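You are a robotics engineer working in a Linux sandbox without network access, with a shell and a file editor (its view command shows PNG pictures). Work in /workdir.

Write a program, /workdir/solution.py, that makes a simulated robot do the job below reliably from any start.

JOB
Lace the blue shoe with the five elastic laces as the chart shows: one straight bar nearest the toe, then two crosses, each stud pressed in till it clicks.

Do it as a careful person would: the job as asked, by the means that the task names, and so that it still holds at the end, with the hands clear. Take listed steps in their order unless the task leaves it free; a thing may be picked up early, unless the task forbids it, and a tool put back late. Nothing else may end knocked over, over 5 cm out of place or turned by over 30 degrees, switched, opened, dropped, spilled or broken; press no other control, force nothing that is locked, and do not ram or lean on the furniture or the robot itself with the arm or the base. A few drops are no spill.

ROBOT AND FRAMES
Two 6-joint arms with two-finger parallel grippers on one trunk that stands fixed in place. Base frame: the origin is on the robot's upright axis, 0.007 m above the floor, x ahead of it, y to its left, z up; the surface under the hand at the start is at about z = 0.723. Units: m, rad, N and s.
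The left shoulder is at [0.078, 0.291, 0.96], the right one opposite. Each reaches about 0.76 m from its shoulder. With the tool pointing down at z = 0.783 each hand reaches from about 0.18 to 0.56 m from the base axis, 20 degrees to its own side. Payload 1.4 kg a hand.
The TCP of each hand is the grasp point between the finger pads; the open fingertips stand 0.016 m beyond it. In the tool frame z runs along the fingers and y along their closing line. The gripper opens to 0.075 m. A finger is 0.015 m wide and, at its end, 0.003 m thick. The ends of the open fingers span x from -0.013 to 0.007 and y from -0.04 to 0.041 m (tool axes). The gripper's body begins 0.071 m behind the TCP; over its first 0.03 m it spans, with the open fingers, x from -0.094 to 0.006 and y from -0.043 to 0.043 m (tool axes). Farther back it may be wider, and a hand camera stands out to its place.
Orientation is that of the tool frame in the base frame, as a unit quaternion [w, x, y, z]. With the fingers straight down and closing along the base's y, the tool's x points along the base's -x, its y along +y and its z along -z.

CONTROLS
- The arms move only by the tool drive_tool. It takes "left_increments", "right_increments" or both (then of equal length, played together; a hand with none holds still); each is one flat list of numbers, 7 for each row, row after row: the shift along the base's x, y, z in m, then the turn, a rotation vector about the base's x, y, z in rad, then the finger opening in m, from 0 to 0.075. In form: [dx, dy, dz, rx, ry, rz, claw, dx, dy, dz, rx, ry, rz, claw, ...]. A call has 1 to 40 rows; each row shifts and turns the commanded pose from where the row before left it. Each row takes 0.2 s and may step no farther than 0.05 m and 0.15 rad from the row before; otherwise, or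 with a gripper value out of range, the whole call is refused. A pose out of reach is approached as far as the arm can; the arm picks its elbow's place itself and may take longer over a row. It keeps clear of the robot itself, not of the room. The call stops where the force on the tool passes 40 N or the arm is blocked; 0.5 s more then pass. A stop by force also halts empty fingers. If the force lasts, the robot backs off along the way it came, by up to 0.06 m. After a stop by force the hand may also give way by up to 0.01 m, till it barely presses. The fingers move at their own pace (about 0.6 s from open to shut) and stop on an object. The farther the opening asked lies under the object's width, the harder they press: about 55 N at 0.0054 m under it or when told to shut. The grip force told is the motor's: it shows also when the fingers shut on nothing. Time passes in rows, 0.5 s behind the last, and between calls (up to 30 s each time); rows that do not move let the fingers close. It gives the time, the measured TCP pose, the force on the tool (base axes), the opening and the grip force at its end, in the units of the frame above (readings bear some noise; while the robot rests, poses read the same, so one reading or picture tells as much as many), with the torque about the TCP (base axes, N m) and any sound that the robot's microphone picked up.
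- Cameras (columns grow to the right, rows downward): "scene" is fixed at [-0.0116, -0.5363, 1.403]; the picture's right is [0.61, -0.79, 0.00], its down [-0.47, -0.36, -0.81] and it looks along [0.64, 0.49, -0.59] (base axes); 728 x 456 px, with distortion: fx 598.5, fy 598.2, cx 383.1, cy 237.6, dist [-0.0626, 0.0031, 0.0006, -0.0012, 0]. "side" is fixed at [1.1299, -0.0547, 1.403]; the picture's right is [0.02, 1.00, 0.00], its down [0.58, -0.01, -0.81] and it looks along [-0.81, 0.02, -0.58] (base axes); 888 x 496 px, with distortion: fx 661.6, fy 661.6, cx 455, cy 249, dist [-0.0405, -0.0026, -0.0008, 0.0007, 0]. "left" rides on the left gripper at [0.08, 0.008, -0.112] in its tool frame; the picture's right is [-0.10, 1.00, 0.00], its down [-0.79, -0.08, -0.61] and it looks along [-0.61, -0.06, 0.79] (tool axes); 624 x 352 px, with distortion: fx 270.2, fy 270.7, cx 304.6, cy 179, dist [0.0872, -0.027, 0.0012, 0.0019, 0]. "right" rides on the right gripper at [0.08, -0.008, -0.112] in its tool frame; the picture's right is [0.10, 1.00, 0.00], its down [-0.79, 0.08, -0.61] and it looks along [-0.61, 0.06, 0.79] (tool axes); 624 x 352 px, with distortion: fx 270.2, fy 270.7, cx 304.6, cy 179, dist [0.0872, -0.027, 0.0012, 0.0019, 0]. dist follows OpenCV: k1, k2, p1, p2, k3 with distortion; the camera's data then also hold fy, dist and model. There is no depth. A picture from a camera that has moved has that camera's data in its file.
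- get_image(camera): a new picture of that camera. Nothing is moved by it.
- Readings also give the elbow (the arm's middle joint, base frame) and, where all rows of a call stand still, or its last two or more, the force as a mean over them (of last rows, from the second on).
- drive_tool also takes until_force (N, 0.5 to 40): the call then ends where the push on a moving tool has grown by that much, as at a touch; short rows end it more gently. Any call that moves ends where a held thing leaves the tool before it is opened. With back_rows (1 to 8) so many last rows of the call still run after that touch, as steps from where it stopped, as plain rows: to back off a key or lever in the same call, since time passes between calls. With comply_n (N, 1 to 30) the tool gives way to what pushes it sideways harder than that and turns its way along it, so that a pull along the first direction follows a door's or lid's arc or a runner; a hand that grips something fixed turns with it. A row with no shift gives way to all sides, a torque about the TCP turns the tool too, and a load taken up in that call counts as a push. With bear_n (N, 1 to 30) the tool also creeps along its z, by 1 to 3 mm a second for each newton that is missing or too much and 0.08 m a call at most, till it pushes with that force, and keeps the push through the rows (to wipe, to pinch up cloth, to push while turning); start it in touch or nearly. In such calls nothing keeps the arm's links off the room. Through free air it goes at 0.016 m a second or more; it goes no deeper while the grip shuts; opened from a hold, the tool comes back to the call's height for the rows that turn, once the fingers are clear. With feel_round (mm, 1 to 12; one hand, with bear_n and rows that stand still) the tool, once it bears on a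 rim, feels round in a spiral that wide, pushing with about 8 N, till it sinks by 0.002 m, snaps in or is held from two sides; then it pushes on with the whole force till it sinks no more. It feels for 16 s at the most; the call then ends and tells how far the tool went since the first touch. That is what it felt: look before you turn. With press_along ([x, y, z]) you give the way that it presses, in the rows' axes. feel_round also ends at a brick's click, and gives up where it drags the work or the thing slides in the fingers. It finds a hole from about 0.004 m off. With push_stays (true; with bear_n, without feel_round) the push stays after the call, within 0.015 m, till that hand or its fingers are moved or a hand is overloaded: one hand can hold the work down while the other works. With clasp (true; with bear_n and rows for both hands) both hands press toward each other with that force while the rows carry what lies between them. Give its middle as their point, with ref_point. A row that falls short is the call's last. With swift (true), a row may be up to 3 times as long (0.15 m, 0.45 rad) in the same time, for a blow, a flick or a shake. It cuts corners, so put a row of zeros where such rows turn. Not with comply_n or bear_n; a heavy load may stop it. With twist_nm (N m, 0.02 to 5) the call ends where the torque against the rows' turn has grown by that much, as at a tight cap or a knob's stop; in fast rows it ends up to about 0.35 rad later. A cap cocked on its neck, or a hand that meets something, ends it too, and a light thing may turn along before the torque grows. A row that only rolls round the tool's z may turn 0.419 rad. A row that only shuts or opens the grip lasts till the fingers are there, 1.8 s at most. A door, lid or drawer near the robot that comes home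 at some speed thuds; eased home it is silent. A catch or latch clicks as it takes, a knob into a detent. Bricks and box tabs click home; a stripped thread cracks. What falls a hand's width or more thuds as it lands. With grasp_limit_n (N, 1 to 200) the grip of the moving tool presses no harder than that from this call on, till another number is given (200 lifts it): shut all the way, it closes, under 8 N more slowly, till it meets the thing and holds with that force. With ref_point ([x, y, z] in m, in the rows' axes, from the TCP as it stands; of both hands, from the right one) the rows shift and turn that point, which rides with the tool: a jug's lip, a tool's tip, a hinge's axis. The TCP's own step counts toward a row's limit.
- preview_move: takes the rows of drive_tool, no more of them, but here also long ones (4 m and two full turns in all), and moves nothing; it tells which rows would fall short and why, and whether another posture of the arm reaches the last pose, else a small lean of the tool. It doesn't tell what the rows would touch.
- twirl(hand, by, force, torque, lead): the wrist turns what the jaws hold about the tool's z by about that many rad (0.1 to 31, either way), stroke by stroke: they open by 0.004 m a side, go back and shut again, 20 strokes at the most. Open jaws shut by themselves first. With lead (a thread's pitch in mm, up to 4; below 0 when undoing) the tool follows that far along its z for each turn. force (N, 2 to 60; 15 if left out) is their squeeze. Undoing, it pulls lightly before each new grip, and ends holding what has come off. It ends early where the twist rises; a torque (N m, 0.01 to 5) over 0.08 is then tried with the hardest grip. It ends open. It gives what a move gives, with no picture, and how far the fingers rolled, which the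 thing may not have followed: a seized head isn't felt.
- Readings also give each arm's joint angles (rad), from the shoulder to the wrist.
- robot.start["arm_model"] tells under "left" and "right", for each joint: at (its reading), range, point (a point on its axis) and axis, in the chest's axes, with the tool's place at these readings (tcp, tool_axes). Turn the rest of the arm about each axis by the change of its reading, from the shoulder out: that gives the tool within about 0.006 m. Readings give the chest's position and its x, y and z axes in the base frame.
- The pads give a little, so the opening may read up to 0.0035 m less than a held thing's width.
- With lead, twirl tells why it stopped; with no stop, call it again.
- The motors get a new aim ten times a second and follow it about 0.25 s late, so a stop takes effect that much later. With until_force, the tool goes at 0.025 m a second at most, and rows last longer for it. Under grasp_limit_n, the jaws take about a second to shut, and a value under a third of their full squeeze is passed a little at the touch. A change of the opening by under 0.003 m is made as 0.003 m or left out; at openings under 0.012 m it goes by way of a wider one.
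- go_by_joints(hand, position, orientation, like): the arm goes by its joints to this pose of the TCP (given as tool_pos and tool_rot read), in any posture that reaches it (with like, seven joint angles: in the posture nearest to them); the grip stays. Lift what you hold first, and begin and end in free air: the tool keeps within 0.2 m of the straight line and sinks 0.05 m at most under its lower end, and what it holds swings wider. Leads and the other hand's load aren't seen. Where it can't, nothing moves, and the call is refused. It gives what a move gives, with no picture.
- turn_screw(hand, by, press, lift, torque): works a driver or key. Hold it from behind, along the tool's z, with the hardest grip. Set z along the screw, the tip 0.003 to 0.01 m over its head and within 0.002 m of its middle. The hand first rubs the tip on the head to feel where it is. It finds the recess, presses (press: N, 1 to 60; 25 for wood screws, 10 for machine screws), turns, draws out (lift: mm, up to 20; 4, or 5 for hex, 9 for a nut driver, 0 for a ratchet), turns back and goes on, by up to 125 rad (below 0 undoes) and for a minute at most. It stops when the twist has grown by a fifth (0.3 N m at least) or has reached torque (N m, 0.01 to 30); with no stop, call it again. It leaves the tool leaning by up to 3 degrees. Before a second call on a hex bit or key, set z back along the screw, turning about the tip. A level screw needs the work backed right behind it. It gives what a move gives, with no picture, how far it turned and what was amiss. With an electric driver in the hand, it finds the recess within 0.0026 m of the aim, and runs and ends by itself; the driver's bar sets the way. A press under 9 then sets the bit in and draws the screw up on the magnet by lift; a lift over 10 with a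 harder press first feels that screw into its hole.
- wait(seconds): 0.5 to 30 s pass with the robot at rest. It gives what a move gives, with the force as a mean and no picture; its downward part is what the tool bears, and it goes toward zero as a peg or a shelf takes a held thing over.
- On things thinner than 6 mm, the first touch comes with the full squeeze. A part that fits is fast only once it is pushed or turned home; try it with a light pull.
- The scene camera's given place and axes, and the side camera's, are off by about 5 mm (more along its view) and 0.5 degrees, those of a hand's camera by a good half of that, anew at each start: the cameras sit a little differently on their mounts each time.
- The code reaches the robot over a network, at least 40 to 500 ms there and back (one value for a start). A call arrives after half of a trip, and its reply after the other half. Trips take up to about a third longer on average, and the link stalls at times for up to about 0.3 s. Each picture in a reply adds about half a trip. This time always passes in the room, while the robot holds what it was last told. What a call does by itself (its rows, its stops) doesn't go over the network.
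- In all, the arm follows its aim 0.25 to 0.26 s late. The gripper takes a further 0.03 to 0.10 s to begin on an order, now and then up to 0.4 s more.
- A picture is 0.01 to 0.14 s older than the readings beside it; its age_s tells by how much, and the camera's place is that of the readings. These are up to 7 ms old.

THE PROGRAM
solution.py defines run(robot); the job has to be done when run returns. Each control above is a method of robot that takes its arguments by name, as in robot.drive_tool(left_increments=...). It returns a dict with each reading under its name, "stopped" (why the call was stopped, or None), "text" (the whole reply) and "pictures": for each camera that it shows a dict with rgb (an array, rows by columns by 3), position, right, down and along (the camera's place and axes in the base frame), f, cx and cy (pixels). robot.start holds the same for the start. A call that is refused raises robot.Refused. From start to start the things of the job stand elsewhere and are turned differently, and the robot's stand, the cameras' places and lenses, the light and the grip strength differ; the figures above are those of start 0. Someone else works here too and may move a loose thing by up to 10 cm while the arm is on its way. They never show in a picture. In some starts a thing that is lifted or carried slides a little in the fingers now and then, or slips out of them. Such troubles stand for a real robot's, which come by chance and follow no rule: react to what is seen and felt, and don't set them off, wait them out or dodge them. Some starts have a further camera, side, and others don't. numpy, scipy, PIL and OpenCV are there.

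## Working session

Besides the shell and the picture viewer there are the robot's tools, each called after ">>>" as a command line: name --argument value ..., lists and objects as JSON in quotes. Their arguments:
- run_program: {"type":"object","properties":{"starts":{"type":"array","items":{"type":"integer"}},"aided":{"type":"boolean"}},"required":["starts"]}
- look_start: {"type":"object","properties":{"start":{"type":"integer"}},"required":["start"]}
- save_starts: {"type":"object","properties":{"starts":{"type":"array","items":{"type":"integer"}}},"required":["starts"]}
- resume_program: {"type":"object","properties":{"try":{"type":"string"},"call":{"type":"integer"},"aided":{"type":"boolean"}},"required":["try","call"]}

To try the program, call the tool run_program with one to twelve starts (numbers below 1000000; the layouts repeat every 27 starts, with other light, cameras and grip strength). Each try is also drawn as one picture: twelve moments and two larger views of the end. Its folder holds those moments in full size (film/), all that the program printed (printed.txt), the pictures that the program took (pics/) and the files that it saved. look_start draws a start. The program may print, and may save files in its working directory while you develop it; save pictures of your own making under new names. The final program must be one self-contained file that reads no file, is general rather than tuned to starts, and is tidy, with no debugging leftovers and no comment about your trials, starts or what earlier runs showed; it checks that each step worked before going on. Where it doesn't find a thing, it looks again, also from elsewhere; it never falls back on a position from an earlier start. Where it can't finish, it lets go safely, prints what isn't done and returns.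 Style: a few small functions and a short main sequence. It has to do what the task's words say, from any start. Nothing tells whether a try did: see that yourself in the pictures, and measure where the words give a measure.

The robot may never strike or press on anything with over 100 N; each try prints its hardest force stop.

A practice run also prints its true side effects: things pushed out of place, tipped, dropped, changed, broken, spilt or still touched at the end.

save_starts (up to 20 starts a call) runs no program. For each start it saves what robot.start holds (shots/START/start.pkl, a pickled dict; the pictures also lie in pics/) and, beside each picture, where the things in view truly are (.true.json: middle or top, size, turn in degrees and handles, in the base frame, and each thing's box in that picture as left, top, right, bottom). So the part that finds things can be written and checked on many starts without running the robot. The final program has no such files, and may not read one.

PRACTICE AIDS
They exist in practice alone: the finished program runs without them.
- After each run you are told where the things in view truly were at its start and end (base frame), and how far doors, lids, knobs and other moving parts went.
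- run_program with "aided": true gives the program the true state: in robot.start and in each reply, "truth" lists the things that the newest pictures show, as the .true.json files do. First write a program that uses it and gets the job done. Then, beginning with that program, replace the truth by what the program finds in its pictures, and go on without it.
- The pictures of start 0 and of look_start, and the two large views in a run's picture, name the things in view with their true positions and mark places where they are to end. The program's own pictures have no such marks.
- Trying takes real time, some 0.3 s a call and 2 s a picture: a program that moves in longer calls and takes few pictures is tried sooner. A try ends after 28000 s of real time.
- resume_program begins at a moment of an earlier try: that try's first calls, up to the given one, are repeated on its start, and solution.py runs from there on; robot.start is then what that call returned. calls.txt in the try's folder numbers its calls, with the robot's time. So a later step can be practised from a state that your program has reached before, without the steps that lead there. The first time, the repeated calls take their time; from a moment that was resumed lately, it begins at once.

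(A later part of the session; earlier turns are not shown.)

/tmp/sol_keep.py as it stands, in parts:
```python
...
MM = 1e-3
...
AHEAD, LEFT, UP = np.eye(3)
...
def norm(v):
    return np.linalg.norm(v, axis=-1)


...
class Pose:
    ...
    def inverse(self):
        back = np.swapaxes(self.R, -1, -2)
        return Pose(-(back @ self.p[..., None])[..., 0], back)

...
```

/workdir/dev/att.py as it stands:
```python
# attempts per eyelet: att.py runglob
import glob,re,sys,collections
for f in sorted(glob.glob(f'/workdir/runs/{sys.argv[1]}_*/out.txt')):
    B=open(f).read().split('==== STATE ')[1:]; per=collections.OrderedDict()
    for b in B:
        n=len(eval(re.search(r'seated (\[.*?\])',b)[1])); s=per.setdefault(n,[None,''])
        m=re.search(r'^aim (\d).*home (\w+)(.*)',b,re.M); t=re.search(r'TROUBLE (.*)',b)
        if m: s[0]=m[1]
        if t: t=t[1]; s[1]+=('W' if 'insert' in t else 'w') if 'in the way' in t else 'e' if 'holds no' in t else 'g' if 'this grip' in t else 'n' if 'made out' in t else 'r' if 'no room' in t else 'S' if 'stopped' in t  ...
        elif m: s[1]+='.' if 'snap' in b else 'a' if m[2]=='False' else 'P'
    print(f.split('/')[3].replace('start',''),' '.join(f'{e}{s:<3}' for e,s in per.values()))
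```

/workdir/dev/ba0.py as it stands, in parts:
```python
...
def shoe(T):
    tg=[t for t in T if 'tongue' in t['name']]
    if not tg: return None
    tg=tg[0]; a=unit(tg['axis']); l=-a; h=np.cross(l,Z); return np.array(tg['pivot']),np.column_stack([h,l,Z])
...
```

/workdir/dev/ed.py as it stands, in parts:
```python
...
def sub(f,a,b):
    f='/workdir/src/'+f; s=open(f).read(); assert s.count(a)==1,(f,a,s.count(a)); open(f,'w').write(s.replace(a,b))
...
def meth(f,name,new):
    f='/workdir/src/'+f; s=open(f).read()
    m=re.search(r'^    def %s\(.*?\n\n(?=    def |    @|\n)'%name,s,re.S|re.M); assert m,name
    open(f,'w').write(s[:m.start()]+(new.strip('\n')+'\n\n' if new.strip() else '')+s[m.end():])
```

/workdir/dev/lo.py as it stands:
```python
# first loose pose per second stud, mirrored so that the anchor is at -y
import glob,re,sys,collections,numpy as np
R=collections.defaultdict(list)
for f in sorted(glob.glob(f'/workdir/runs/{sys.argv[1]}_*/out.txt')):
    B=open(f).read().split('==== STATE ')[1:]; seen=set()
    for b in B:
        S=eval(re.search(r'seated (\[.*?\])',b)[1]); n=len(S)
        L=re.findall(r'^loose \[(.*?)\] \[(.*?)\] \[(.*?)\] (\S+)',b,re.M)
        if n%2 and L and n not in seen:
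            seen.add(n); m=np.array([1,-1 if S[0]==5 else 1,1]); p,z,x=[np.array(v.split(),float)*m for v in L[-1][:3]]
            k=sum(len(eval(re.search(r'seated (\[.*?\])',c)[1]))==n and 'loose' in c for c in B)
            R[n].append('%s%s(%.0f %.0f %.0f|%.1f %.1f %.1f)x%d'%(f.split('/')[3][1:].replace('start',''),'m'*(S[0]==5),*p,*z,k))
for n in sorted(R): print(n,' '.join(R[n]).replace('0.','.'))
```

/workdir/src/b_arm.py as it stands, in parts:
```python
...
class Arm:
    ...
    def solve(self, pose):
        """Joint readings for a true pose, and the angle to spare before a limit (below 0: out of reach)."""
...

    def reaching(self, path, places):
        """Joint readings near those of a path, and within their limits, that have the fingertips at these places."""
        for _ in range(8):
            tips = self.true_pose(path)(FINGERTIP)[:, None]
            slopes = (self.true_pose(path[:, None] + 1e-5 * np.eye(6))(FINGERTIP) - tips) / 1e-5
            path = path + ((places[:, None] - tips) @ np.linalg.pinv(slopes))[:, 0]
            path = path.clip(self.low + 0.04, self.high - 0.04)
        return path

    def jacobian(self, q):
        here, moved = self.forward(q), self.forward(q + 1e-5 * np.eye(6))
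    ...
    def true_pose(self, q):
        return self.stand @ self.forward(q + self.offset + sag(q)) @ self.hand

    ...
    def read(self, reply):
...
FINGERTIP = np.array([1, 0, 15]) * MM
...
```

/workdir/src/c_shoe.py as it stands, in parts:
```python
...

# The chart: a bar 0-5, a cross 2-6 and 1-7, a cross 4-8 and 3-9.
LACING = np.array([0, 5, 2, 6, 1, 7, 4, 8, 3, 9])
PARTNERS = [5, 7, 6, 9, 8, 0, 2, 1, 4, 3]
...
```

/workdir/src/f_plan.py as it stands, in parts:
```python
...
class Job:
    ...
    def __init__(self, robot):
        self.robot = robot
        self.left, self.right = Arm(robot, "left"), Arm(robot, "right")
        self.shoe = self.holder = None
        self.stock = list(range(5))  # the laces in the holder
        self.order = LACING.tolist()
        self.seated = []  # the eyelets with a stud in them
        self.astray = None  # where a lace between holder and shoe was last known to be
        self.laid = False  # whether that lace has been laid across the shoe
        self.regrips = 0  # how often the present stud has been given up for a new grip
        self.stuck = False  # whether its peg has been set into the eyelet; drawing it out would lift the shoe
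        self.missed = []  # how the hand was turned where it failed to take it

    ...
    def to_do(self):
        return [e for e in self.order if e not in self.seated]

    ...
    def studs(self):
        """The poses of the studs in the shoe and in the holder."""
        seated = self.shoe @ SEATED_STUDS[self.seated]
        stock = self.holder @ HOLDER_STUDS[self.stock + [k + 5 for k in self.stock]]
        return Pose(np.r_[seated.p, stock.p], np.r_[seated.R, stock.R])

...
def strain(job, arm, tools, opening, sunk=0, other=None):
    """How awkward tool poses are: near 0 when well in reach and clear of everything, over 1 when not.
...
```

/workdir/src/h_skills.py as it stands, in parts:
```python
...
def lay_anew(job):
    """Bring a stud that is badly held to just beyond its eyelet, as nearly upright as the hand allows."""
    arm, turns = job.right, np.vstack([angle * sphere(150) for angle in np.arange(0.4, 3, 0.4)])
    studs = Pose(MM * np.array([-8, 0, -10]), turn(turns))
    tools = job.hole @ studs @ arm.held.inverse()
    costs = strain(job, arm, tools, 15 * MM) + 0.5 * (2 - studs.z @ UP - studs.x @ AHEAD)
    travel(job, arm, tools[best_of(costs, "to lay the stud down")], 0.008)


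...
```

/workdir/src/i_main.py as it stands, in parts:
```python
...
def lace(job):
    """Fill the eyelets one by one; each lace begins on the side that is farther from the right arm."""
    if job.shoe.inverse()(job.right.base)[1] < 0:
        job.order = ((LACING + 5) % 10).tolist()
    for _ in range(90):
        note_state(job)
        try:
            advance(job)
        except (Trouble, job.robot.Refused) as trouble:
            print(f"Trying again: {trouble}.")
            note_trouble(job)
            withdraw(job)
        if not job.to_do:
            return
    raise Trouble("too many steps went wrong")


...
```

```bash
cd /workdir && cat > /tmp/e.py <<'E'
exec(open('/workdir/dev/ed.py').read())
meth('b_arm.py','reaching','''    def reaching(self, path, places):
        """Joint readings near those of a path, and clear of their limits, that have the fingertips at these places."""
        low, high = self.low + 0.04, self.high - 0.04
        low[2], low[4], high[4] = 0.6, 0.46, np.pi - 0.46
        for _ in range(8):
            tips = self.true_pose(path)(FINGERTIP)[:, None]
            slopes = (self.true_pose(path[:, None] + 1e-5 * np.eye(6))(FINGERTIP) - tips) / 1e-5
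            path = np.clip(path + ((places[:, None] - tips) @ np.linalg.pinv(slopes))[:, 0], low, high)
        return path
''')
sub('c_shoe.py','''# The chart: a bar 0-5, a cross 2-6 and 1-7, a cross 4-8 and 3-9.
LACING = np.array([0, 5, 2, 6, 1, 7, 4, 8, 3, 9])''','''# The chart: a bar 5-0, a cross 7-1 and 6-2, a cross 9-3 and 8-4.
LACING = [5, 0, 7, 1, 6, 2, 9, 3, 8, 4]''')
sub('f_plan.py','''        self.order = LACING.tolist()
''','')
sub('f_plan.py','for e in self.order if','for e in LACING if')
sub('i_main.py','''    """Fill the eyelets one by one; each lace begins on the side that is farther from the right arm."""
    if job.shoe.inverse()(job.right.base)[1] < 0:
        job.order = ((LACING + 5) % 10).tolist()
''','''    """Fill the eyelets one by one."""
''')
sub('h_skills.py','''    costs = strain(job, arm, tools, 15 * MM) + 0.5 * (2 - studs.z @ UP - studs.x @ AHEAD)
''','''    costs = strain(job, arm, tools, 15 * MM) + 0.5 * (2 - studs.z @ UP - studs.x @ AHEAD)
    costs += 0.05 * norm(arm.solve(tools)[0] - arm.q)
''')
E
python /tmp/e.py; dev/mk.sh; python dev/lint.py; python dev/tv.py 46 52 | tail -12
```

```text
UNDEFINED SAVED in note_resume
unused globals ['contextlib', 'time']
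52 646 right [ 4.24  0.01 40.61  0.15] [1.21 0.   0.05 0.16]
52 647 right [4.08 0.   1.5  0.13] [1.48 0.   0.06 0.14]
52 662 right [ 1.6   0.01 15.08  0.16] [1.48 0.   0.01 0.15]
52 674 right [ 4.1   0.   13.78  0.15] [0.21 0.   0.   0.15]
52 676 right [4.14 0.01 6.57 0.17] [0.21 0.   0.   0.16]
52 711 right [ 4.12  0.   13.9   0.15] [0.24 0.   0.   0.15]
52 713 right [4.14 0.01 6.66 0.17] [0.22 0.   0.   0.16]
52 825 right [ 4.24  0.01 15.57  0.19] [0.45 0.   0.   0.16]
52 828 right [ 4.33  0.03 25.34  0.17] [0.7  0.03 0.   0.16]
186 [0.06 0.   0.06 0.15 0.06 0.   0.   0.15] [0.35 0.   0.07 0.16 0.22 0.   0.   0.16]
```

>>> run_program --starts '[56,57,58,59,60,61,62,63,64,65,50,52]' --aided true

```text
start 56: the program ran to its end; ended at 1564 s after 620 calls; force stops 0; side effects: none; picture: runs/047_start56/film.png
truly, at the start (base frame, m): orange elastic lace middle [0.664, 0.247, 0.749]; lace stud middle [0.637, 0.263, 0.749], turned -121.0 degrees; lace stud middle [0.69, 0.231, 0.749], turned 59.0 degrees; orange elastic lace middle [0.642, 0.211, 0.749]; lace stud middle [0.615, 0.227, 0.749], turned -121.0 degrees; lace stud middle [0.669, 0.195, 0.749], turned 59.0 degrees; orange elastic lace middle [0.621, 0.175, 0.749]; lace stud middle [0.594, 0.191, 0.749], turned -121.0 degrees; lace stud middle [0.647, 0.159, 0.749], turned 59.0 degrees; orange elastic lace middle [0.599, 0.139, 0.749]; lace stud middle [0.572, 0.155, 0.749], turned -121.0 degrees; lace stud middle [0.626, 0.123, 0.749], turned 59.0 degrees; orange elastic lace middle [0.578, 0.103, 0.749]; lace stud middle [0.551, 0.119, 0.749], turned -121.0 degrees; lace stud middle [0.604, 0.087, 0.749], turned 59.0 degrees; blue shoe tongue middle [0.481, -0.193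, 0.833], turned to -6.5 degrees (shut -43.0, open 0.0)
truly, at the end (base frame, m): orange elastic lace middle [0.492, -0.197, 0.857]; lace stud middle [0.493, -0.223, 0.854], turned -3.0 degrees; lace stud middle [0.488, -0.173, 0.852], turned 174.0 degrees; orange elastic lace middle [0.492, -0.196, 0.855]; lace stud middle [0.476, -0.217, 0.852], turned -34.0 degrees; lace stud middle [0.504, -0.174, 0.853], turned 160.0 degrees; orange elastic lace middle [0.463, -0.189, 0.841]; lace stud middle [0.461, -0.213, 0.844], turned 8.0 degrees; lace stud middle [0.457, -0.165, 0.836], turned -172.0 degrees; orange elastic lace middle [0.457, -0.186, 0.836]; lace stud middle [0.446, -0.209, 0.835], turned -17.0 degrees; lace stud middle [0.472, -0.168, 0.844], turned 140.0 degrees; orange elastic lace middle [0.43, -0.182, 0.826]; lace stud middle [0.431, -0.205, 0.827], turned -13.0 degrees; lace stud middle [0.442, -0.161, 0.827], turned 166.0 degrees; blue shoe tongue middle [0.483, -0.195, 0.833], turned to -6.5 degrees (shut -43.0, open 0.0)
truly, parts that move: blue shoe tongue turns from -43 (shut) to 0 (open) degrees: -6.5 at the start, -6.5 to -6.5 on the way, -6.5 at the end
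Trying again: something is in the way of the left hand.
Trying again: something is in the way of the left hand.
All ten studs have clicked home.

start 57: the program ran to its end; ended at 2040 s after 762 calls; force stops 0; side effects: none; picture: runs/047_start57/film.png
truly, at the start (base frame, m): orange elastic lace middle [0.633, 0.019, 0.755]; lace stud middle [0.603, 0.025, 0.755], turned -100.0 degrees; lace stud middle [0.664, 0.014, 0.755], turned 80.0 degrees; orange elastic lace middle [0.626, -0.022, 0.755]; lace stud middle [0.595, -0.017, 0.755], turned -100.0 degrees; lace stud middle [0.656, -0.028, 0.755], turned 80.0 degrees; orange elastic lace middle [0.618, -0.063, 0.755]; lace stud middle [0.588, -0.058, 0.755], turned -100.0 degrees; lace stud middle [0.649, -0.069, 0.755], turned 80.0 degrees; orange elastic lace middle [0.611, -0.105, 0.755]; lace stud middle [0.58, -0.099, 0.755], turned -100.0 degrees; lace stud middle [0.641, -0.11, 0.755], turned 80.0 degrees; orange elastic lace middle [0.603, -0.146, 0.755]; lace stud middle [0.573, -0.141, 0.755], turned -100.0 degrees; lace stud middle [0.634, -0.152, 0.755], turned 80.0 degrees; blue shoe tongue middle [0.456, -0.383, 0.839], turned to -6.5 degrees (shut -43.0, open 0.0)
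truly, at the end (base frame, m): orange elastic lace middle [0.418, -0.374, 0.834]; lace stud middle [0.406, -0.396, 0.833], turned -20.0 degrees; lace stud middle [0.417, -0.352, 0.834], turned 167.0 degrees; orange elastic lace middle [0.435, -0.378, 0.843]; lace stud middle [0.421, -0.4, 0.841], turned -34.0 degrees; lace stud middle [0.447, -0.359, 0.85], turned 140.0 degrees; orange elastic lace middle [0.439, -0.379, 0.849]; lace stud middle [0.436, -0.404, 0.85], turned -6.0 degrees; lace stud middle [0.432, -0.356, 0.841], turned -171.0 degrees; orange elastic lace middle [0.468, -0.388, 0.862]; lace stud middle [0.451, -0.408, 0.858], turned -49.0 degrees; lace stud middle [0.479, -0.366, 0.859], turned 147.0 degrees; orange elastic lace middle [0.466, -0.389, 0.862]; lace stud middle [0.462, -0.363, 0.858], turned -175.0 degrees; lace stud middle [0.467, -0.414, 0.86], turned 34.0 degrees; blue shoe tongue middle [0.458, -0.386, 0.839], turned to -6.6 degrees (shut -43.0, open 0.0)
truly, parts that move: blue shoe tongue turns from -43 (shut) to 0 (open) degrees: -6.5 at the start, -6.6 to -6.5 on the way, -6.6 at the end
Trying again: the loose stud cannot be made out.
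Trying again: the left arm was stopped.
Trying again: something is in the way of the left hand.
All ten studs have clicked home.

start 58: the program ran to its end; ended at 1377 s after 592 calls; force stops 0; side effects: none; picture: runs/047_start58/film.png
truly, at the start (base frame, m): orange elastic lace middle [0.565, 0.062, 0.739]; lace stud middle [0.534, 0.061, 0.739], turned -89.0 degrees; lace stud middle [0.596, 0.062, 0.739], turned 91.0 degrees; orange elastic lace middle [0.566, 0.02, 0.739]; lace stud middle [0.535, 0.019, 0.739], turned -89.0 degrees; lace stud middle [0.597, 0.02, 0.739], turned 91.0 degrees; orange elastic lace middle [0.567, -0.022, 0.739]; lace stud middle [0.536, -0.023, 0.739], turned -89.0 degrees; lace stud middle [0.598, -0.022, 0.739], turned 91.0 degrees; orange elastic lace middle [0.568, -0.064, 0.739]; lace stud middle [0.537, -0.065, 0.739], turned -89.0 degrees; lace stud middle [0.599, -0.064, 0.739], turned 91.0 degrees; orange elastic lace middle [0.569, -0.106, 0.739]; lace stud middle [0.538, -0.107, 0.739], turned -89.0 degrees; lace stud middle [0.6, -0.106, 0.739], turned 91.0 degrees; blue shoe tongue middle [0.413, -0.471, 0.823], turned to -6.5 degrees (shut -43.0, open 0.0)
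truly, at the end (base frame, m): orange elastic lace middle [0.377, -0.456, 0.817]; lace stud middle [0.363, -0.475, 0.817], turned -34.0 degrees; lace stud middle [0.38, -0.434, 0.817], turned 157.0 degrees; orange elastic lace middle [0.393, -0.463, 0.827]; lace stud middle [0.376, -0.481, 0.826], turned -44.0 degrees; lace stud middle [0.408, -0.445, 0.834], turned 133.0 degrees; orange elastic lace middle [0.397, -0.464, 0.832]; lace stud middle [0.391, -0.487, 0.834], turned -20.0 degrees; lace stud middle [0.394, -0.439, 0.825], turned -179.0 degrees; orange elastic lace middle [0.423, -0.475, 0.844]; lace stud middle [0.406, -0.493, 0.842], turned -37.0 degrees; lace stud middle [0.439, -0.456, 0.843], turned 133.0 degrees; orange elastic lace middle [0.425, -0.476, 0.847]; lace stud middle [0.421, -0.501, 0.843], turned -12.0 degrees; lace stud middle [0.423, -0.451, 0.842], turned 174.0 degrees; blue shoe tongue middle [0.415, -0.473, 0.823], turned to -6.3 degrees (shut -43.0, open 0.0)
truly, parts that move: blue shoe tongue turns from -43 (shut) to 0 (open) degrees: -6.5 at the start, -6.6 to -6.3 on the way, -6.3 at the end
All ten studs have clicked home.

start 59: the program ran to its end; ended at 1661 s after 748 calls; force stops 1, the hardest at 40 N; side effects: none; picture: runs/047_start59/film.png
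truly, at the start (base frame, m): orange elastic lace middle [0.529, 0.218, 0.755]; lace stud middle [0.501, 0.204, 0.755], turned -65.0 degrees; lace stud middle [0.557, 0.231, 0.755], turned 115.0 degrees; orange elastic lace middle [0.547, 0.18, 0.755]; lace stud middle [0.519, 0.166, 0.755], turned -65.0 degrees; lace stud middle [0.575, 0.193, 0.755], turned 115.0 degrees; orange elastic lace middle [0.565, 0.142, 0.755]; lace stud middle [0.537, 0.128, 0.755], turned -65.0 degrees; lace stud middle [0.593, 0.155, 0.755], turned 115.0 degrees; orange elastic lace middle [0.583, 0.104, 0.755]; lace stud middle [0.555, 0.09, 0.755], turned -65.0 degrees; lace stud middle [0.611, 0.117, 0.755], turned 115.0 degrees; orange elastic lace middle [0.601, 0.066, 0.755]; lace stud middle [0.573, 0.052, 0.755], turned -65.0 degrees; lace stud middle [0.629, 0.079, 0.755], turned 115.0 degrees; blue shoe tongue middle [0.546, -0.333, 0.839], turned to -6.5 degrees (shut -43.0, open 0.0)
truly, at the end (base frame, m): orange elastic lace middle [0.51, -0.322, 0.831]; lace stud middle [0.503, -0.342, 0.833], turned -11.0 degrees; lace stud middle [0.512, -0.298, 0.833], turned 170.0 degrees; orange elastic lace middle [0.533, -0.324, 0.844]; lace stud middle [0.518, -0.345, 0.841], turned -35.0 degrees; lace stud middle [0.542, -0.303, 0.849], turned 143.0 degrees; orange elastic lace middle [0.535, -0.325, 0.848]; lace stud middle [0.533, -0.348, 0.85], turned 7.0 degrees; lace stud middle [0.527, -0.3, 0.841], turned -168.0 degrees; orange elastic lace middle [0.559, -0.328, 0.859]; lace stud middle [0.549, -0.351, 0.858], turned -23.0 degrees; lace stud middle [0.575, -0.308, 0.859], turned 150.0 degrees; orange elastic lace middle [0.601, 0.066, 0.755]; lace stud middle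 [0.573, 0.053, 0.755], turned -65.0 degrees; lace stud middle [0.629, 0.079, 0.755], turned 115.0 degrees; lace holder middle [0.565, 0.142, 0.745], turned -65.0 degrees
truly, parts that move: blue shoe tongue turns from -43 (shut) to 0 (open) degrees: -6.5 at the start, -6.7 to -6.5 on the way, -6.6 at the end
Trying again: the laces in the holder cannot be made out.
Trying again: the laces in the holder cannot be made out.
Trying again: the laces in the holder cannot be made out.
Trying again: the laces in the holder cannot be made out.
Trying again: the laces in the holder cannot be made out.
Trying again: the laces in the holder cannot be made out.
Trying again: the laces in the holder cannot be made out.
Trying again: the laces in the holder cannot be made out.
Trying again: the laces in the holder cannot be made out.
Trying again: the laces in the holder cannot be made out.
_TROUBLES', 9): raise RuntimeError('enough')
                                                       ^^^^^^^^^^^^^^^^^^^^^^^^^^^^
RuntimeError: enough

start 60: the program ran to its end; ended at 1725 s after 720 calls; force stops 0; side effects: none; picture: runs/047_start60/film.png
truly, at the start (base frame, m): orange elastic lace middle [0.601, 0.125, 0.755]; lace stud middle [0.57, 0.128, 0.755], turned -96.0 degrees; lace stud middle [0.632, 0.122, 0.755], turned 84.0 degrees; orange elastic lace middle [0.597, 0.083, 0.755]; lace stud middle [0.566, 0.086, 0.755], turned -96.0 degrees; lace stud middle [0.628, 0.08, 0.755], turned 84.0 degrees; orange elastic lace middle [0.593, 0.042, 0.755]; lace stud middle [0.562, 0.045, 0.755], turned -96.0 degrees; lace stud middle [0.623, 0.038, 0.755], turned 84.0 degrees; orange elastic lace middle [0.588, 0.0, 0.755]; lace stud middle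 [0.558, 0.003, 0.755], turned -96.0 degrees; lace stud middle [0.619, -0.003, 0.755], turned 84.0 degrees; orange elastic lace middle [0.584, -0.042, 0.755]; lace stud middle [0.553, -0.039, 0.755], turned -96.0 degrees; lace stud middle [0.615, -0.045, 0.755], turned 84.0 degrees; lace holder middle [0.593, 0.042, 0.745], turned -96.0 degrees
truly, at the end (base frame, m): orange elastic lace middle [0.52, -0.32, 0.831]; lace stud middle [0.518, -0.342, 0.834], turned 0.0 degrees; lace stud middle [0.516, -0.296, 0.833], turned -175.0 degrees; orange elastic lace middle [0.542, -0.317, 0.843]; lace stud middle [0.534, -0.341, 0.841], turned -15.0 degrees; lace stud middle [0.546, -0.294, 0.849], turned 161.0 degrees; orange elastic lace middle [0.543, -0.317, 0.845]; lace stud middle [0.549, -0.34, 0.849], turned 33.0 degrees; lace stud middle [0.531, -0.295, 0.841], turned -153.0 degrees; orange elastic lace middle [0.574, -0.315, 0.86]; lace stud middle [0.565, -0.339, 0.857], turned -22.0 degrees; lace stud middle [0.579, -0.291, 0.859], turned 165.0 degrees; orange elastic lace middle [0.574, -0.316, 0.863]; lace stud middle [0.582, -0.34, 0.86], turned 41.0 degrees; lace stud middle [0.562, -0.293, 0.857], turned -157.0 degrees; blue shoe tongue middle [0.564, -0.316, 0.839], turned to -6.6 degrees (shut -43.0, open 0.0)
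truly, parts that move: blue shoe tongue turns from -43 (shut) to 0 (open) degrees: -6.5 at the start, -6.6 to -6.5 on the way, -6.6 at the end
All ten studs have clicked home.

start 61: the program ran to its end; ended at 1655 s after 667 calls; force stops 0; side effects: none; picture: runs/047_start61/film.png
truly, at the start (base frame, m): orange elastic lace middle [0.585, -0.032, 0.748]; lace stud middle [0.554, -0.028, 0.748], turned -98.0 degrees; lace stud middle [0.616, -0.037, 0.748], turned 82.0 degrees; orange elastic lace middle [0.579, -0.074, 0.748]; lace stud middle [0.548, -0.069, 0.748], turned -98.0 degrees; lace stud middle [0.61, -0.078, 0.748], turned 82.0 degrees; orange elastic lace middle [0.573, -0.115, 0.748]; lace stud middle [0.542, -0.111, 0.748], turned -98.0 degrees; lace stud middle [0.604, -0.12, 0.748], turned 82.0 degrees; orange elastic lace middle [0.567, -0.157, 0.748]; lace stud middle [0.536, -0.152, 0.748], turned -98.0 degrees; lace stud middle [0.598, -0.161, 0.748], turned 82.0 degrees; orange elastic lace middle [0.561, -0.199, 0.748]; lace stud middle [0.53, -0.194, 0.748], turned -98.0 degrees; lace stud middle [0.592, -0.203, 0.748], turned 82.0 degrees; blue shoe tongue middle [0.456, -0.444, 0.832], turned to -6.5 degrees (shut -43.0, open 0.0)
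truly, at the end (base frame, m): orange elastic lace middle [0.415, -0.438, 0.825]; lace stud middle [0.407, -0.458, 0.827], turned -7.0 degrees; lace stud middle [0.416, -0.414, 0.826], turned 172.0 degrees; orange elastic lace middle [0.437, -0.441, 0.836]; lace stud middle [0.422, -0.461, 0.834], turned -34.0 degrees; lace stud middle [0.446, -0.42, 0.843], turned 144.0 degrees; orange elastic lace middle [0.434, -0.441, 0.836]; lace stud middle [0.437, -0.465, 0.843], turned 14.0 degrees; lace stud middle [0.431, -0.417, 0.834], turned -167.0 degrees; orange elastic lace middle [0.467, -0.446, 0.853]; lace stud middle [0.453, -0.467, 0.851], turned -30.0 degrees; lace stud middle [0.479, -0.424, 0.852], turned 148.0 degrees; orange elastic lace middle [0.47, -0.448, 0.856]; lace stud middle [0.47, -0.473, 0.853], turned -13.0 degrees; lace stud middle [0.462, -0.423, 0.85], turned -170.0 degrees; blue shoe tongue middle [0.458, -0.445, 0.832], turned to -6.6 degrees (shut -43.0, open 0.0)
truly, parts that move: blue shoe tongue turns from -43 (shut) to 0 (open) degrees: -6.5 at the start, -6.6 to -6.5 on the way, -6.6 at the end
All ten studs have clicked home.

start 62: the program ran to its end; ended at 1583 s after 635 calls; force stops 0; side effects: none; picture: runs/047_start62/film.png
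truly, at the start (base frame, m): orange elastic lace middle [0.563, 0.218, 0.749]; lace stud middle [0.532, 0.217, 0.749], turned -89.0 degrees; lace stud middle [0.594, 0.218, 0.749], turned 91.0 degrees; orange elastic lace middle [0.563, 0.176, 0.749]; lace stud middle [0.532, 0.175, 0.749], turned -89.0 degrees; lace stud middle [0.594, 0.176, 0.749], turned 91.0 degrees; orange elastic lace middle [0.564, 0.134, 0.749]; lace stud middle [0.533, 0.133, 0.749], turned -89.0 degrees; lace stud middle [0.595, 0.134, 0.749], turned 91.0 degrees; orange elastic lace middle [0.564, 0.092, 0.749]; lace stud middle [0.533, 0.091, 0.749], turned -89.0 degrees; lace stud middle [0.595, 0.092, 0.749], turned 91.0 degrees; orange elastic lace middle [0.565, 0.05, 0.749]; lace stud middle [0.534, 0.049, 0.749], turned -89.0 degrees; lace stud middle [0.596, 0.05, 0.749], turned 91.0 degrees; blue shoe tongue middle [0.53, -0.332, 0.833], turned to -6.5 degrees (shut -43.0, open 0.0)
truly, at the end (base frame, m): orange elastic lace middle [0.49, -0.338, 0.825]; lace stud middle [0.489, -0.36, 0.827], turned -4.0 degrees; lace stud middle [0.483, -0.315, 0.827], turned -171.0 degrees; orange elastic lace middle [0.513, -0.335, 0.838]; lace stud middle [0.504, -0.358, 0.835], turned -20.0 degrees; lace stud middle [0.513, -0.311, 0.843], turned 164.0 degrees; orange elastic lace middle [0.513, -0.333, 0.842]; lace stud middle [0.52, -0.356, 0.843], turned 15.0 degrees; lace stud middle [0.498, -0.313, 0.835], turned -149.0 degrees; orange elastic lace middle [0.541, -0.329, 0.853]; lace stud middle [0.535, -0.354, 0.851], turned -14.0 degrees; lace stud middle [0.546, -0.304, 0.852], turned 169.0 degrees; orange elastic lace middle [0.541, -0.331, 0.854]; lace stud middle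 [0.552, -0.353, 0.853], turned 50.0 degrees; lace stud middle [0.529, -0.309, 0.851], turned -163.0 degrees; blue shoe tongue middle [0.533, -0.331, 0.833], turned to -6.5 degrees (shut -43.0, open 0.0)
truly, parts that move: blue shoe tongue turns from -43 (shut) to 0 (open) degrees: -6.5 at the start, -6.6 to -6.2 on the way, -6.5 at the end
All ten studs have clicked home.

start 63: the program ran to its end; ended at 1369 s after 569 calls; force stops 0; side effects: none; picture: runs/047_start63/film.png
truly, at the start (base frame, m): orange elastic lace middle [0.591, 0.048, 0.744]; lace stud middle [0.561, 0.056, 0.744], turned -105.0 degrees; lace stud middle [0.621, 0.04, 0.744], turned 75.0 degrees; orange elastic lace middle [0.58, 0.008, 0.744]; lace stud middle [0.55, 0.016, 0.744], turned -105.0 degrees; lace stud middle [0.61, 0.0, 0.744], turned 75.0 degrees; orange elastic lace middle [0.569, -0.033, 0.744]; lace stud middle [0.539, -0.025, 0.744], turned -105.0 degrees; lace stud middle [0.599, -0.041, 0.744], turned 75.0 degrees; orange elastic lace middle [0.559, -0.073, 0.744]; lace stud middle [0.529, -0.065, 0.744], turned -105.0 degrees; lace stud middle [0.588, -0.081, 0.744], turned 75.0 degrees; orange elastic lace middle [0.548, -0.114, 0.744]; lace stud middle [0.518, -0.106, 0.744], turned -105.0 degrees; lace stud middle [0.578, -0.122, 0.744], turned 75.0 degrees; blue shoe tongue middle [0.481, -0.408, 0.828], turned to -6.5 degrees (shut -43.0, open 0.0)
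truly, at the end (base frame, m): orange elastic lace middle [0.429, -0.391, 0.821]; lace stud middle [0.428, -0.414, 0.823], turned -19.0 degrees; lace stud middle [0.443, -0.371, 0.822], turned 162.0 degrees; orange elastic lace middle [0.461, -0.404, 0.837]; lace stud middle [0.442, -0.419, 0.831], turned -61.0 degrees; lace stud middle [0.472, -0.381, 0.838], turned 135.0 degrees; orange elastic lace middle [0.461, -0.4, 0.835]; lace stud middle [0.457, -0.424, 0.839], turned 5.0 degrees; lace stud middle [0.457, -0.376, 0.831], turned -175.0 degrees; orange elastic lace middle [0.49, -0.411, 0.852]; lace stud middle [0.472, -0.429, 0.847], turned -43.0 degrees; lace stud middle [0.504, -0.39, 0.848], turned 142.0 degrees; orange elastic lace middle [0.489, -0.411, 0.853]; lace stud middle [0.488, -0.437, 0.849], turned 13.0 degrees; lace stud middle [0.487, -0.386, 0.847], turned -179.0 degrees; blue shoe tongue middle [0.48, -0.408, 0.828], turned to -6.5 degrees (shut -43.0, open 0.0)
truly, parts that move: blue shoe tongue turns from -43 (shut) to 0 (open) degrees: -6.5 at the start, -6.5 to -6.5 on the way, -6.5 at the end
All ten studs have clicked home.

start 64: the program ran to its end; ended at 101 s after 36 calls; force stops 0; side effects: none; picture: runs/047_start64/film.png
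truly, at the start (base frame, m): orange elastic lace middle [0.578, 0.19, 0.754]; lace stud middle [0.548, 0.185, 0.754], turned -81.0 degrees; lace stud middle [0.609, 0.195, 0.754], turned 99.0 degrees; orange elastic lace middle [0.585, 0.148, 0.754]; lace stud middle [0.554, 0.143, 0.754], turned -81.0 degrees; lace stud middle [0.615, 0.153, 0.754], turned 99.0 degrees; orange elastic lace middle [0.592, 0.107, 0.754]; lace stud middle [0.561, 0.102, 0.754], turned -81.0 degrees; lace stud middle [0.622, 0.112, 0.754], turned 99.0 degrees; orange elastic lace middle [0.598, 0.065, 0.754]; lace stud middle [0.568, 0.061, 0.754], turned -81.0 degrees; lace stud middle [0.629, 0.07, 0.754], turned 99.0 degrees; orange elastic lace middle [0.605, 0.024, 0.754]; lace stud middle [0.574, 0.019, 0.754], turned -81.0 degrees; lace stud middle [0.636, 0.029, 0.754], turned 99.0 degrees; blue shoe tongue middle [0.514, -0.325, 0.838], turned to -6.5 degrees (shut -43.0, open 0.0)
truly, at the end (base frame, m): orange elastic lace middle [0.578, 0.19, 0.754]; lace stud middle [0.548, 0.185, 0.754], turned -81.0 degrees; lace stud middle [0.609, 0.195, 0.754], turned 99.0 degrees; orange elastic lace middle [0.585, 0.148, 0.754]; lace stud middle [0.554, 0.143, 0.754], turned -81.0 degrees; lace stud middle [0.615, 0.153, 0.754], turned 99.0 degrees; orange elastic lace middle [0.592, 0.107, 0.754]; lace stud middle [0.561, 0.102, 0.754], turned -81.0 degrees; lace stud middle [0.622, 0.112, 0.754], turned 99.0 degrees; orange elastic lace middle [0.598, 0.065, 0.754]; lace stud middle [0.568, 0.061, 0.754], turned -81.0 degrees; lace stud middle [0.629, 0.07, 0.754], turned 99.0 degrees; orange elastic lace middle [0.605, 0.024, 0.754]; lace stud middle [0.574, 0.019,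 0.754], turned -81.0 degrees; lace stud middle [0.636, 0.029, 0.754], turned 99.0 degrees; blue shoe tongue middle [0.514, -0.325, 0.838], turned to -6.5 degrees (shut -43.0, open 0.0)
truly, parts that move: blue shoe tongue turns from -43 (shut) to 0 (open) degrees: -6.5 at the start, -6.5 to -6.5 on the way, -6.5 at the end
Not done: 10 of the 10 studs are not in the shoe, because there is no room to look.

start 65: the program ran to its end; ended at 1649 s after 672 calls; force stops 0; side effects: none; picture: runs/047_start65/film.png
truly, at the start (base frame, m): orange elastic lace middle [0.571, 0.224, 0.749]; lace stud middle [0.54, 0.223, 0.749], turned -89.0 degrees; lace stud middle [0.602, 0.224, 0.749], turned 91.0 degrees; orange elastic lace middle [0.572, 0.182, 0.749]; lace stud middle [0.541, 0.182, 0.749], turned -89.0 degrees; lace stud middle [0.603, 0.182, 0.749], turned 91.0 degrees; orange elastic lace middle [0.572, 0.14, 0.749]; lace stud middle [0.541, 0.14, 0.749], turned -89.0 degrees; lace stud middle [0.603, 0.14, 0.749], turned 91.0 degrees; orange elastic lace middle [0.573, 0.098, 0.749]; lace stud middle [0.542, 0.098, 0.749], turned -89.0 degrees; lace stud middle [0.604, 0.098, 0.749], turned 91.0 degrees; orange elastic lace middle [0.573, 0.056, 0.749]; lace stud middle [0.542, 0.056, 0.749], turned -89.0 degrees; lace stud middle [0.604, 0.056, 0.749], turned 91.0 degrees; blue shoe tongue middle [0.537, -0.327, 0.833], turned to -6.5 degrees (shut -43.0, open 0.0)
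truly, at the end (base frame, m): orange elastic lace middle [0.486, -0.327, 0.825]; lace stud middle [0.493, -0.349, 0.827], turned 3.0 degrees; lace stud middle [0.491, -0.304, 0.827], turned -178.0 degrees; orange elastic lace middle [0.518, -0.326, 0.837]; lace stud middle [0.508, -0.349, 0.835], turned -23.0 degrees; lace stud middle [0.522, -0.303, 0.843], turned 157.0 degrees; orange elastic lace middle [0.521, -0.325, 0.843]; lace stud middle [0.524, -0.349, 0.844], turned -17.0 degrees; lace stud middle [0.507, -0.303, 0.835], turned -155.0 degrees; orange elastic lace middle [0.548, -0.324, 0.853]; lace stud middle [0.54, -0.348, 0.851], turned -14.0 degrees; lace stud middle [0.555, -0.3, 0.852], turned 165.0 degrees; orange elastic lace middle [0.544, -0.326, 0.854]; lace stud middle [0.557, -0.349, 0.853], turned 9.0 degrees; lace stud middle [0.538, -0.302, 0.851], turned -170.0 degrees; blue shoe tongue middle [0.54, -0.325, 0.833], turned to -6.5 degrees (shut -43.0, open 0.0)
truly, parts that move: blue shoe tongue turns from -43 (shut) to 0 (open) degrees: -6.5 at the start, -6.5 to -6.5 on the way, -6.5 at the end
Trying again: the right hand holds no stud.
All ten studs have clicked home.

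start 50: the program ran to its end; ended at 1899 s after 740 calls; force stops 0; side effects: none; picture: runs/047_start50/film.png
truly, at the start (base frame, m): orange elastic lace middle [0.59, 0.114, 0.75]; lace stud middle [0.559, 0.113, 0.75], turned -87.0 degrees; lace stud middle [0.621, 0.116, 0.75], turned 93.0 degrees; orange elastic lace middle [0.592, 0.072, 0.75]; lace stud middle [0.561, 0.071, 0.75], turned -87.0 degrees; lace stud middle [0.623, 0.074, 0.75], turned 93.0 degrees; orange elastic lace middle [0.594, 0.03, 0.75]; lace stud middle [0.563, 0.029, 0.75], turned -87.0 degrees; lace stud middle [0.625, 0.032, 0.75], turned 93.0 degrees; orange elastic lace middle [0.596, -0.012, 0.75]; lace stud middle [0.565, -0.013, 0.75], turned -87.0 degrees; lace stud middle [0.627, -0.01, 0.75], turned 93.0 degrees; orange elastic lace middle [0.598, -0.053, 0.75]; lace stud middle [0.567, -0.055, 0.75], turned -87.0 degrees; lace stud middle [0.629, -0.052, 0.75], turned 93.0 degrees; blue shoe tongue middle [0.527, -0.347, 0.834], turned to -6.5 degrees (shut -43.0, open 0.0)
truly, at the end (base frame, m): orange elastic lace middle [0.484, -0.345, 0.825]; lace stud middle [0.482, -0.366, 0.828], turned -22.0 degrees; lace stud middle [0.484, -0.321, 0.828], turned 179.0 degrees; orange elastic lace middle [0.508, -0.344, 0.838]; lace stud middle [0.497, -0.367, 0.836], turned -28.0 degrees; lace stud middle [0.514, -0.322, 0.844], turned 152.0 degrees; orange elastic lace middle [0.51, -0.344, 0.844]; lace stud middle [0.513, -0.368, 0.845], turned 20.0 degrees; lace stud middle [0.499, -0.321, 0.836], turned -158.0 degrees; orange elastic lace middle [0.539, -0.344, 0.856]; lace stud middle [0.529, -0.368, 0.853], turned -12.0 degrees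; lace stud middle [0.547, -0.321, 0.854], turned 159.0 degrees; orange elastic lace middle [0.542, -0.345, 0.859]; lace stud middle [0.546, -0.37, 0.855], turned -2.0 degrees; lace stud middle [0.53, -0.322, 0.853], turned -164.0 degrees; blue shoe tongue middle [0.53, -0.345, 0.834], turned to -6.5 degrees (shut -43.0, open 0.0)
truly, parts that move: blue shoe tongue turns from -43 (shut) to 0 (open) degrees: -6.5 at the start, -6.6 to -6.2 on the way, -6.5 at the end
Taking a new grip: the stud cannot be brought to its eyelet in this grip.
Taking a new grip: the stud cannot be brought to its eyelet in this grip.
Taking a new grip: the stud cannot be brought to its eyelet in this grip.
Taking a new grip: the stud cannot be brought to its eyelet in this grip.
All ten studs have clicked home.

start 52: the program ran to its end; ended at 1878 s after 698 calls; force stops 0; side effects: none; picture: runs/047_start52/film.png
truly, at the start (base frame, m): orange elastic lace middle [0.56, 0.129, 0.747]; lace stud middle [0.529, 0.126, 0.747], turned -85.0 degrees; lace stud middle [0.591, 0.131, 0.747], turned 95.0 degrees; orange elastic lace middle [0.564, 0.087, 0.747]; lace stud middle [0.533, 0.084, 0.747], turned -85.0 degrees; lace stud middle [0.595, 0.089, 0.747], turned 95.0 degrees; orange elastic lace middle [0.567, 0.045, 0.747]; lace stud middle [0.536, 0.043, 0.747], turned -85.0 degrees; lace stud middle [0.598, 0.048, 0.747], turned 95.0 degrees; orange elastic lace middle [0.571, 0.003, 0.747]; lace stud middle [0.54, 0.001, 0.747], turned -85.0 degrees; lace stud middle [0.602, 0.006, 0.747], turned 95.0 degrees; orange elastic lace middle [0.574, -0.039, 0.747]; lace stud middle [0.543, -0.041, 0.747], turned -85.0 degrees; lace stud middle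 [0.605, -0.036, 0.747], turned 95.0 degrees; blue shoe tongue middle [0.536, -0.329, 0.831], turned to -6.5 degrees (shut -43.0, open 0.0)
truly, at the end (base frame, m): orange elastic lace middle [0.495, -0.33, 0.824]; lace stud middle [0.491, -0.351, 0.825], turned -12.0 degrees; lace stud middle [0.492, -0.306, 0.825], turned -180.0 degrees; orange elastic lace middle [0.514, -0.327, 0.834]; lace stud middle [0.506, -0.352, 0.833], turned -13.0 degrees; lace stud middle [0.522, -0.306, 0.842], turned 157.0 degrees; orange elastic lace middle [0.516, -0.33, 0.835]; lace stud middle [0.521, -0.352, 0.842], turned 19.0 degrees; lace stud middle [0.507, -0.306, 0.833], turned -158.0 degrees; orange elastic lace middle [0.547, -0.329, 0.852]; lace stud middle [0.537, -0.353, 0.85], turned -23.0 degrees; lace stud middle [0.555, -0.305, 0.851], turned 162.0 degrees; orange elastic lace middle [0.547, -0.331, 0.853]; lace stud middle [0.554, -0.355, 0.852], turned 25.0 degrees; lace stud middle [0.538, -0.306, 0.85], turned -167.0 degrees; blue shoe tongue middle [0.538, -0.33, 0.831], turned to -6.2 degrees (shut -43.0, open 0.0)
truly, parts that move: blue shoe tongue turns from -43 (shut) to 0 (open) degrees: -6.5 at the start, -6.6 to -6 on the way, -6.2 at the end
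Trying again: the right hand holds no stud.
Trying again: the right arm was stopped.
Taking a new grip: the stud cannot be brought to its eyelet in this grip.
All ten studs have clicked home.
```

```bash
cd /workdir; cp -r src bak/src_047; python dev/att.py "047"; python dev/lo.py 047; grep -H '!!!!' runs/047_*/out.txt | sed 's/runs.047_start//; s/.out.txt:!!!! TROUBLE//' | uniq -c | cut -c1-170; grep -v '^  \[' runs/047_start64/out.txt | cut -c1-200 | tail -32
```

```text
047_50 5.   0.   7.   1.   6.   2a.  9.   3.   8.   4gggga.
047_52 5.   0.   7.   1.   6.   2aeS. 9.   3.   8.   4gaP.
047_56 5w.  0.   7.   1.   6.   2a.  9w.  3.   8.   4.  
047_57 5.   0a.  7.   1.   6.   2a.  9.   3a.  8nSw. 4a. 
047_58 5.   0.   7.   1.   6.   2a.  9.   3a.  8.   4a. 
047_59 5.   0P.  7.   1.   6.   2a.  9.   3P.  Nonennnnnnnnnn
047_60 5.   0.   7.   1a.  6.   2aa. 9.   3a.  8.   4aa.
047_61 5.   0a.  7.   1a.  6.   2a.  9.   3a.  8.   4a. 
047_62 5.   0.   7.   1a.  6.   2a.  9.   3a.  8.   4a. 
047_63 5.   0.   7.   1a.  6.   2.   9.   3.   8.   4a. 
047_64 
047_65 5.   0.   7.   1P.  6.   2ea. 9.   3a.  8.   4a. 
1 47_50m(-4 38 10|-.5 -.4 -.7)x1 47_52m(-4 38 10|-.5 -.4 -.8)x1 47_56m(-4 38 10|-.5 -.4 -.8)x1 47_57m(8 37 12|-.9 -.3 -.1)x2 47_58m(3 38 12|-.6 -.3 -.7)x1 47_59m(-4 38 10|-.5 -.4 -.8)x2 47_60m(-3 39 11|-.5 -.4 -.8)x1 47_61m(-2 39 10|-.9 -.4 -.2)x2 47_62m(-5 37 11|-.6 -.4 -.7)x1 47_63m(-4 37 10|-.5 -.4 -.8)x1 47_65m(-6 37 10|-.5 -.3 -.8)x1
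3 47_50m(24 36 22|-.5 -.4 -.8)x1 47_52m(15 33 20|1.0 -.0 -.2)x1 47_56m(28 35 24|-.4 -.2 -.9)x1 47_57m(16 33 21|-.5 -.5 -.7)x1 47_58m(24 36 22|-.6 -.3 -.8)x1 47_59m(26 34 24|-.5 -.3 -.8)x1 47_60m(15 32 19|.9 .3 .3)x2 47_61m(22 36 22|-.5 -.6 -.6)x2 47_62m(23 35 22|-.5 -.6 -.6)x2 47_63m(30 34 24|-.9 -.4 -.1)x2 47_65m(20 34 21|-.5 -.6 -.6)x2
5 47_50m(30 35 22|-.9 -.3 -.1)x2 47_52m(30 35 23|-.9 -.2 -.2)x4 47_56m(30 34 23|-1.0 -.2 -.1)x2 47_57m(30 36 21|-1.0 -.3 -.1)x2 47_58m(29 36 21|-1.0 -.3 -.1)x2 47_59m(30 36 21|-1.0 -.3 -.1)x2 47_60m(28 37 22|-.6 -.5 -.6)x3 47_61m(28 38 22|-.6 -.5 -.6)x2 47_62m(31 35 22|-1.0 -.3 -.1)x2 47_63m(29 34 25|-.6 -.6 -.6)x1 47_65m(30 35 22|-1.0 -.2 -.0)x3
7 47_50m(54 32 38|.6 -.3 -.8)x1 47_52m(64 33 36|-.4 -.3 -.9)x1 47_56m(64 34 37|-.4 -.2 -.9)x1 47_57m(70 32 35|-1.0 -.1 .1)x2 47_58m(64 34 37|-.6 -.3 -.8)x2 47_59m(62 34 40|.0 -.5 -.9)x2 47_60m(64 33 37|-.5 -.3 -.8)x2 47_61m(67 34 37|-.6 -.3 -.8)x2 47_62m(65 33 37|-.5 -.2 -.8)x2 47_63m(65 33 37|-.5 -.3 -.8)x1 47_65m(65 33 37|-.6 -.2 -.8)x2
9 47_50m(70 32 36|-1.0 -.2 -.0)x6 47_52m(70 32 36|-1.0 -.1 -.0)x4 47_56m(65 34 37|-.7 -.5 -.6)x1 47_57m(68 32 38|-.7 -.5 -.5)x2 47_58m(66 33 38|-.7 -.4 -.7)x2 47_60m(69 34 37|-.5 -.3 -.8)x3 47_61m(65 33 38|-.7 -.4 -.6)x2 47_62m(67 33 37|-.7 -.5 -.6)x2 47_63m(69 31 36|-1.0 -.2 .1)x2 47_65m(66 34 37|-.6 -.5 -.6)x2
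      4 50 the stud cannot be brought to its eyelet in this grip insert<seat
      1 52 the right hand holds no stud check_held<close_on<take_loose<take_from_shoe<advance<lace
      1 52 the right arm was stopped drive<follow<move<take_loose<take_from_shoe<advance<lace
      1 52 the stud cannot be brought to its eyelet in this grip insert<seat
      2 56 something is in the way of the left hand settle<close_on<take_from_holder<advance<lace
      1 57 the loose stud cannot be made out find_loose<take_astray<advance<lace
      1 57 the left arm was stopped drive<grip<close_on<take_loose<take_astray<advance<lace
      1 57 something is in the way of the left hand settle<close_on<take_loose<take_astray<advance<lace
     10 59 the laces in the holder cannot be made out check_holder<take_from_holder<advance<lace
      1 65 the right hand holds no stud check_held<close_on<take_loose<take_from_shoe<advance<lace
   best to look 0.036
   best for the left hand to get there 0.004
camera left [ 8.61  1.99 -7.63 -1.04  2.2   2.02] 1.0
   best for the left hand to get there 0.003
   best to look 0.036
   best for the right hand to get there 0.004
camera right [-3.17 -0.01  0.54 -1.6   0.5   1.14] 0.905
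   best for the right hand to get there 0.004
   best to look 0.002
   best for the left hand to get there 0.001
survey [0, 1, 2, 3, 4, 5, 6, 7, 8, 9]
calibrated left [  1.83  -3.04   4.52   7.81  -0.    -1.53  -0.88 -25.38   2.34  -2.18   0.    -0.    -0.    -0.06  -0.19   0.02   0.01  -0.29] 10 0.402
   best to look 0.67
   best for the left hand to get there 0.001
survey [2, 3, 4, 5, 6, 7, 8, 9]
calibrated left [ -0.55  -0.97   2.33  -0.25   0.    -0.75  -0.38 -33.33  -1.99  -2.4   -0.03  -0.05  -0.02   0.11  -0.34   0.17   0.09  -0.11] 18 0.42
   best to look 0.018
   best for the left hand to get there 0.001
survey [0, 1, 2, 3, 4, 5, 6, 7, 8, 9]
calibrated left [  0.12  -0.07   0.6   -2.34   0.    -1.31  -0.56 -34.79  -1.35  -4.86   0.02  -0.08  -0.     0.14  -0.23   0.27   0.06  -0.3 ] 28 0.415
   best to look 0.066
   best for the left hand to get there 0.001
survey [0, 1, 2, 3, 4, 5, 6, 7, 8, 9]
calibrated left [  0.27   0.77  -1.01   3.26  -0.    -2.79   0.72 -29.11   1.39  -1.3   -0.05  -0.14  -0.01   0.41  -1.14   0.4   -0.07  -0.67] 38 0.429
   best to look 0.344
   best for the left hand to get there 0.001
survey [2, 3, 4, 5, 6, 7, 8, 9]
calibrated left [  0.1    0.03   0.13   0.78  -0.    -2.92   0.74 -29.48   2.12  -0.69  -0.05  -0.14  -0.01   0.35  -1.17   0.39  -0.04  -0.75] 46 0.427
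   best for the left hand to get there 0.001
   best to look inf
   best for the left hand to get there 0.001
   best for the right hand to get there 0.001
```

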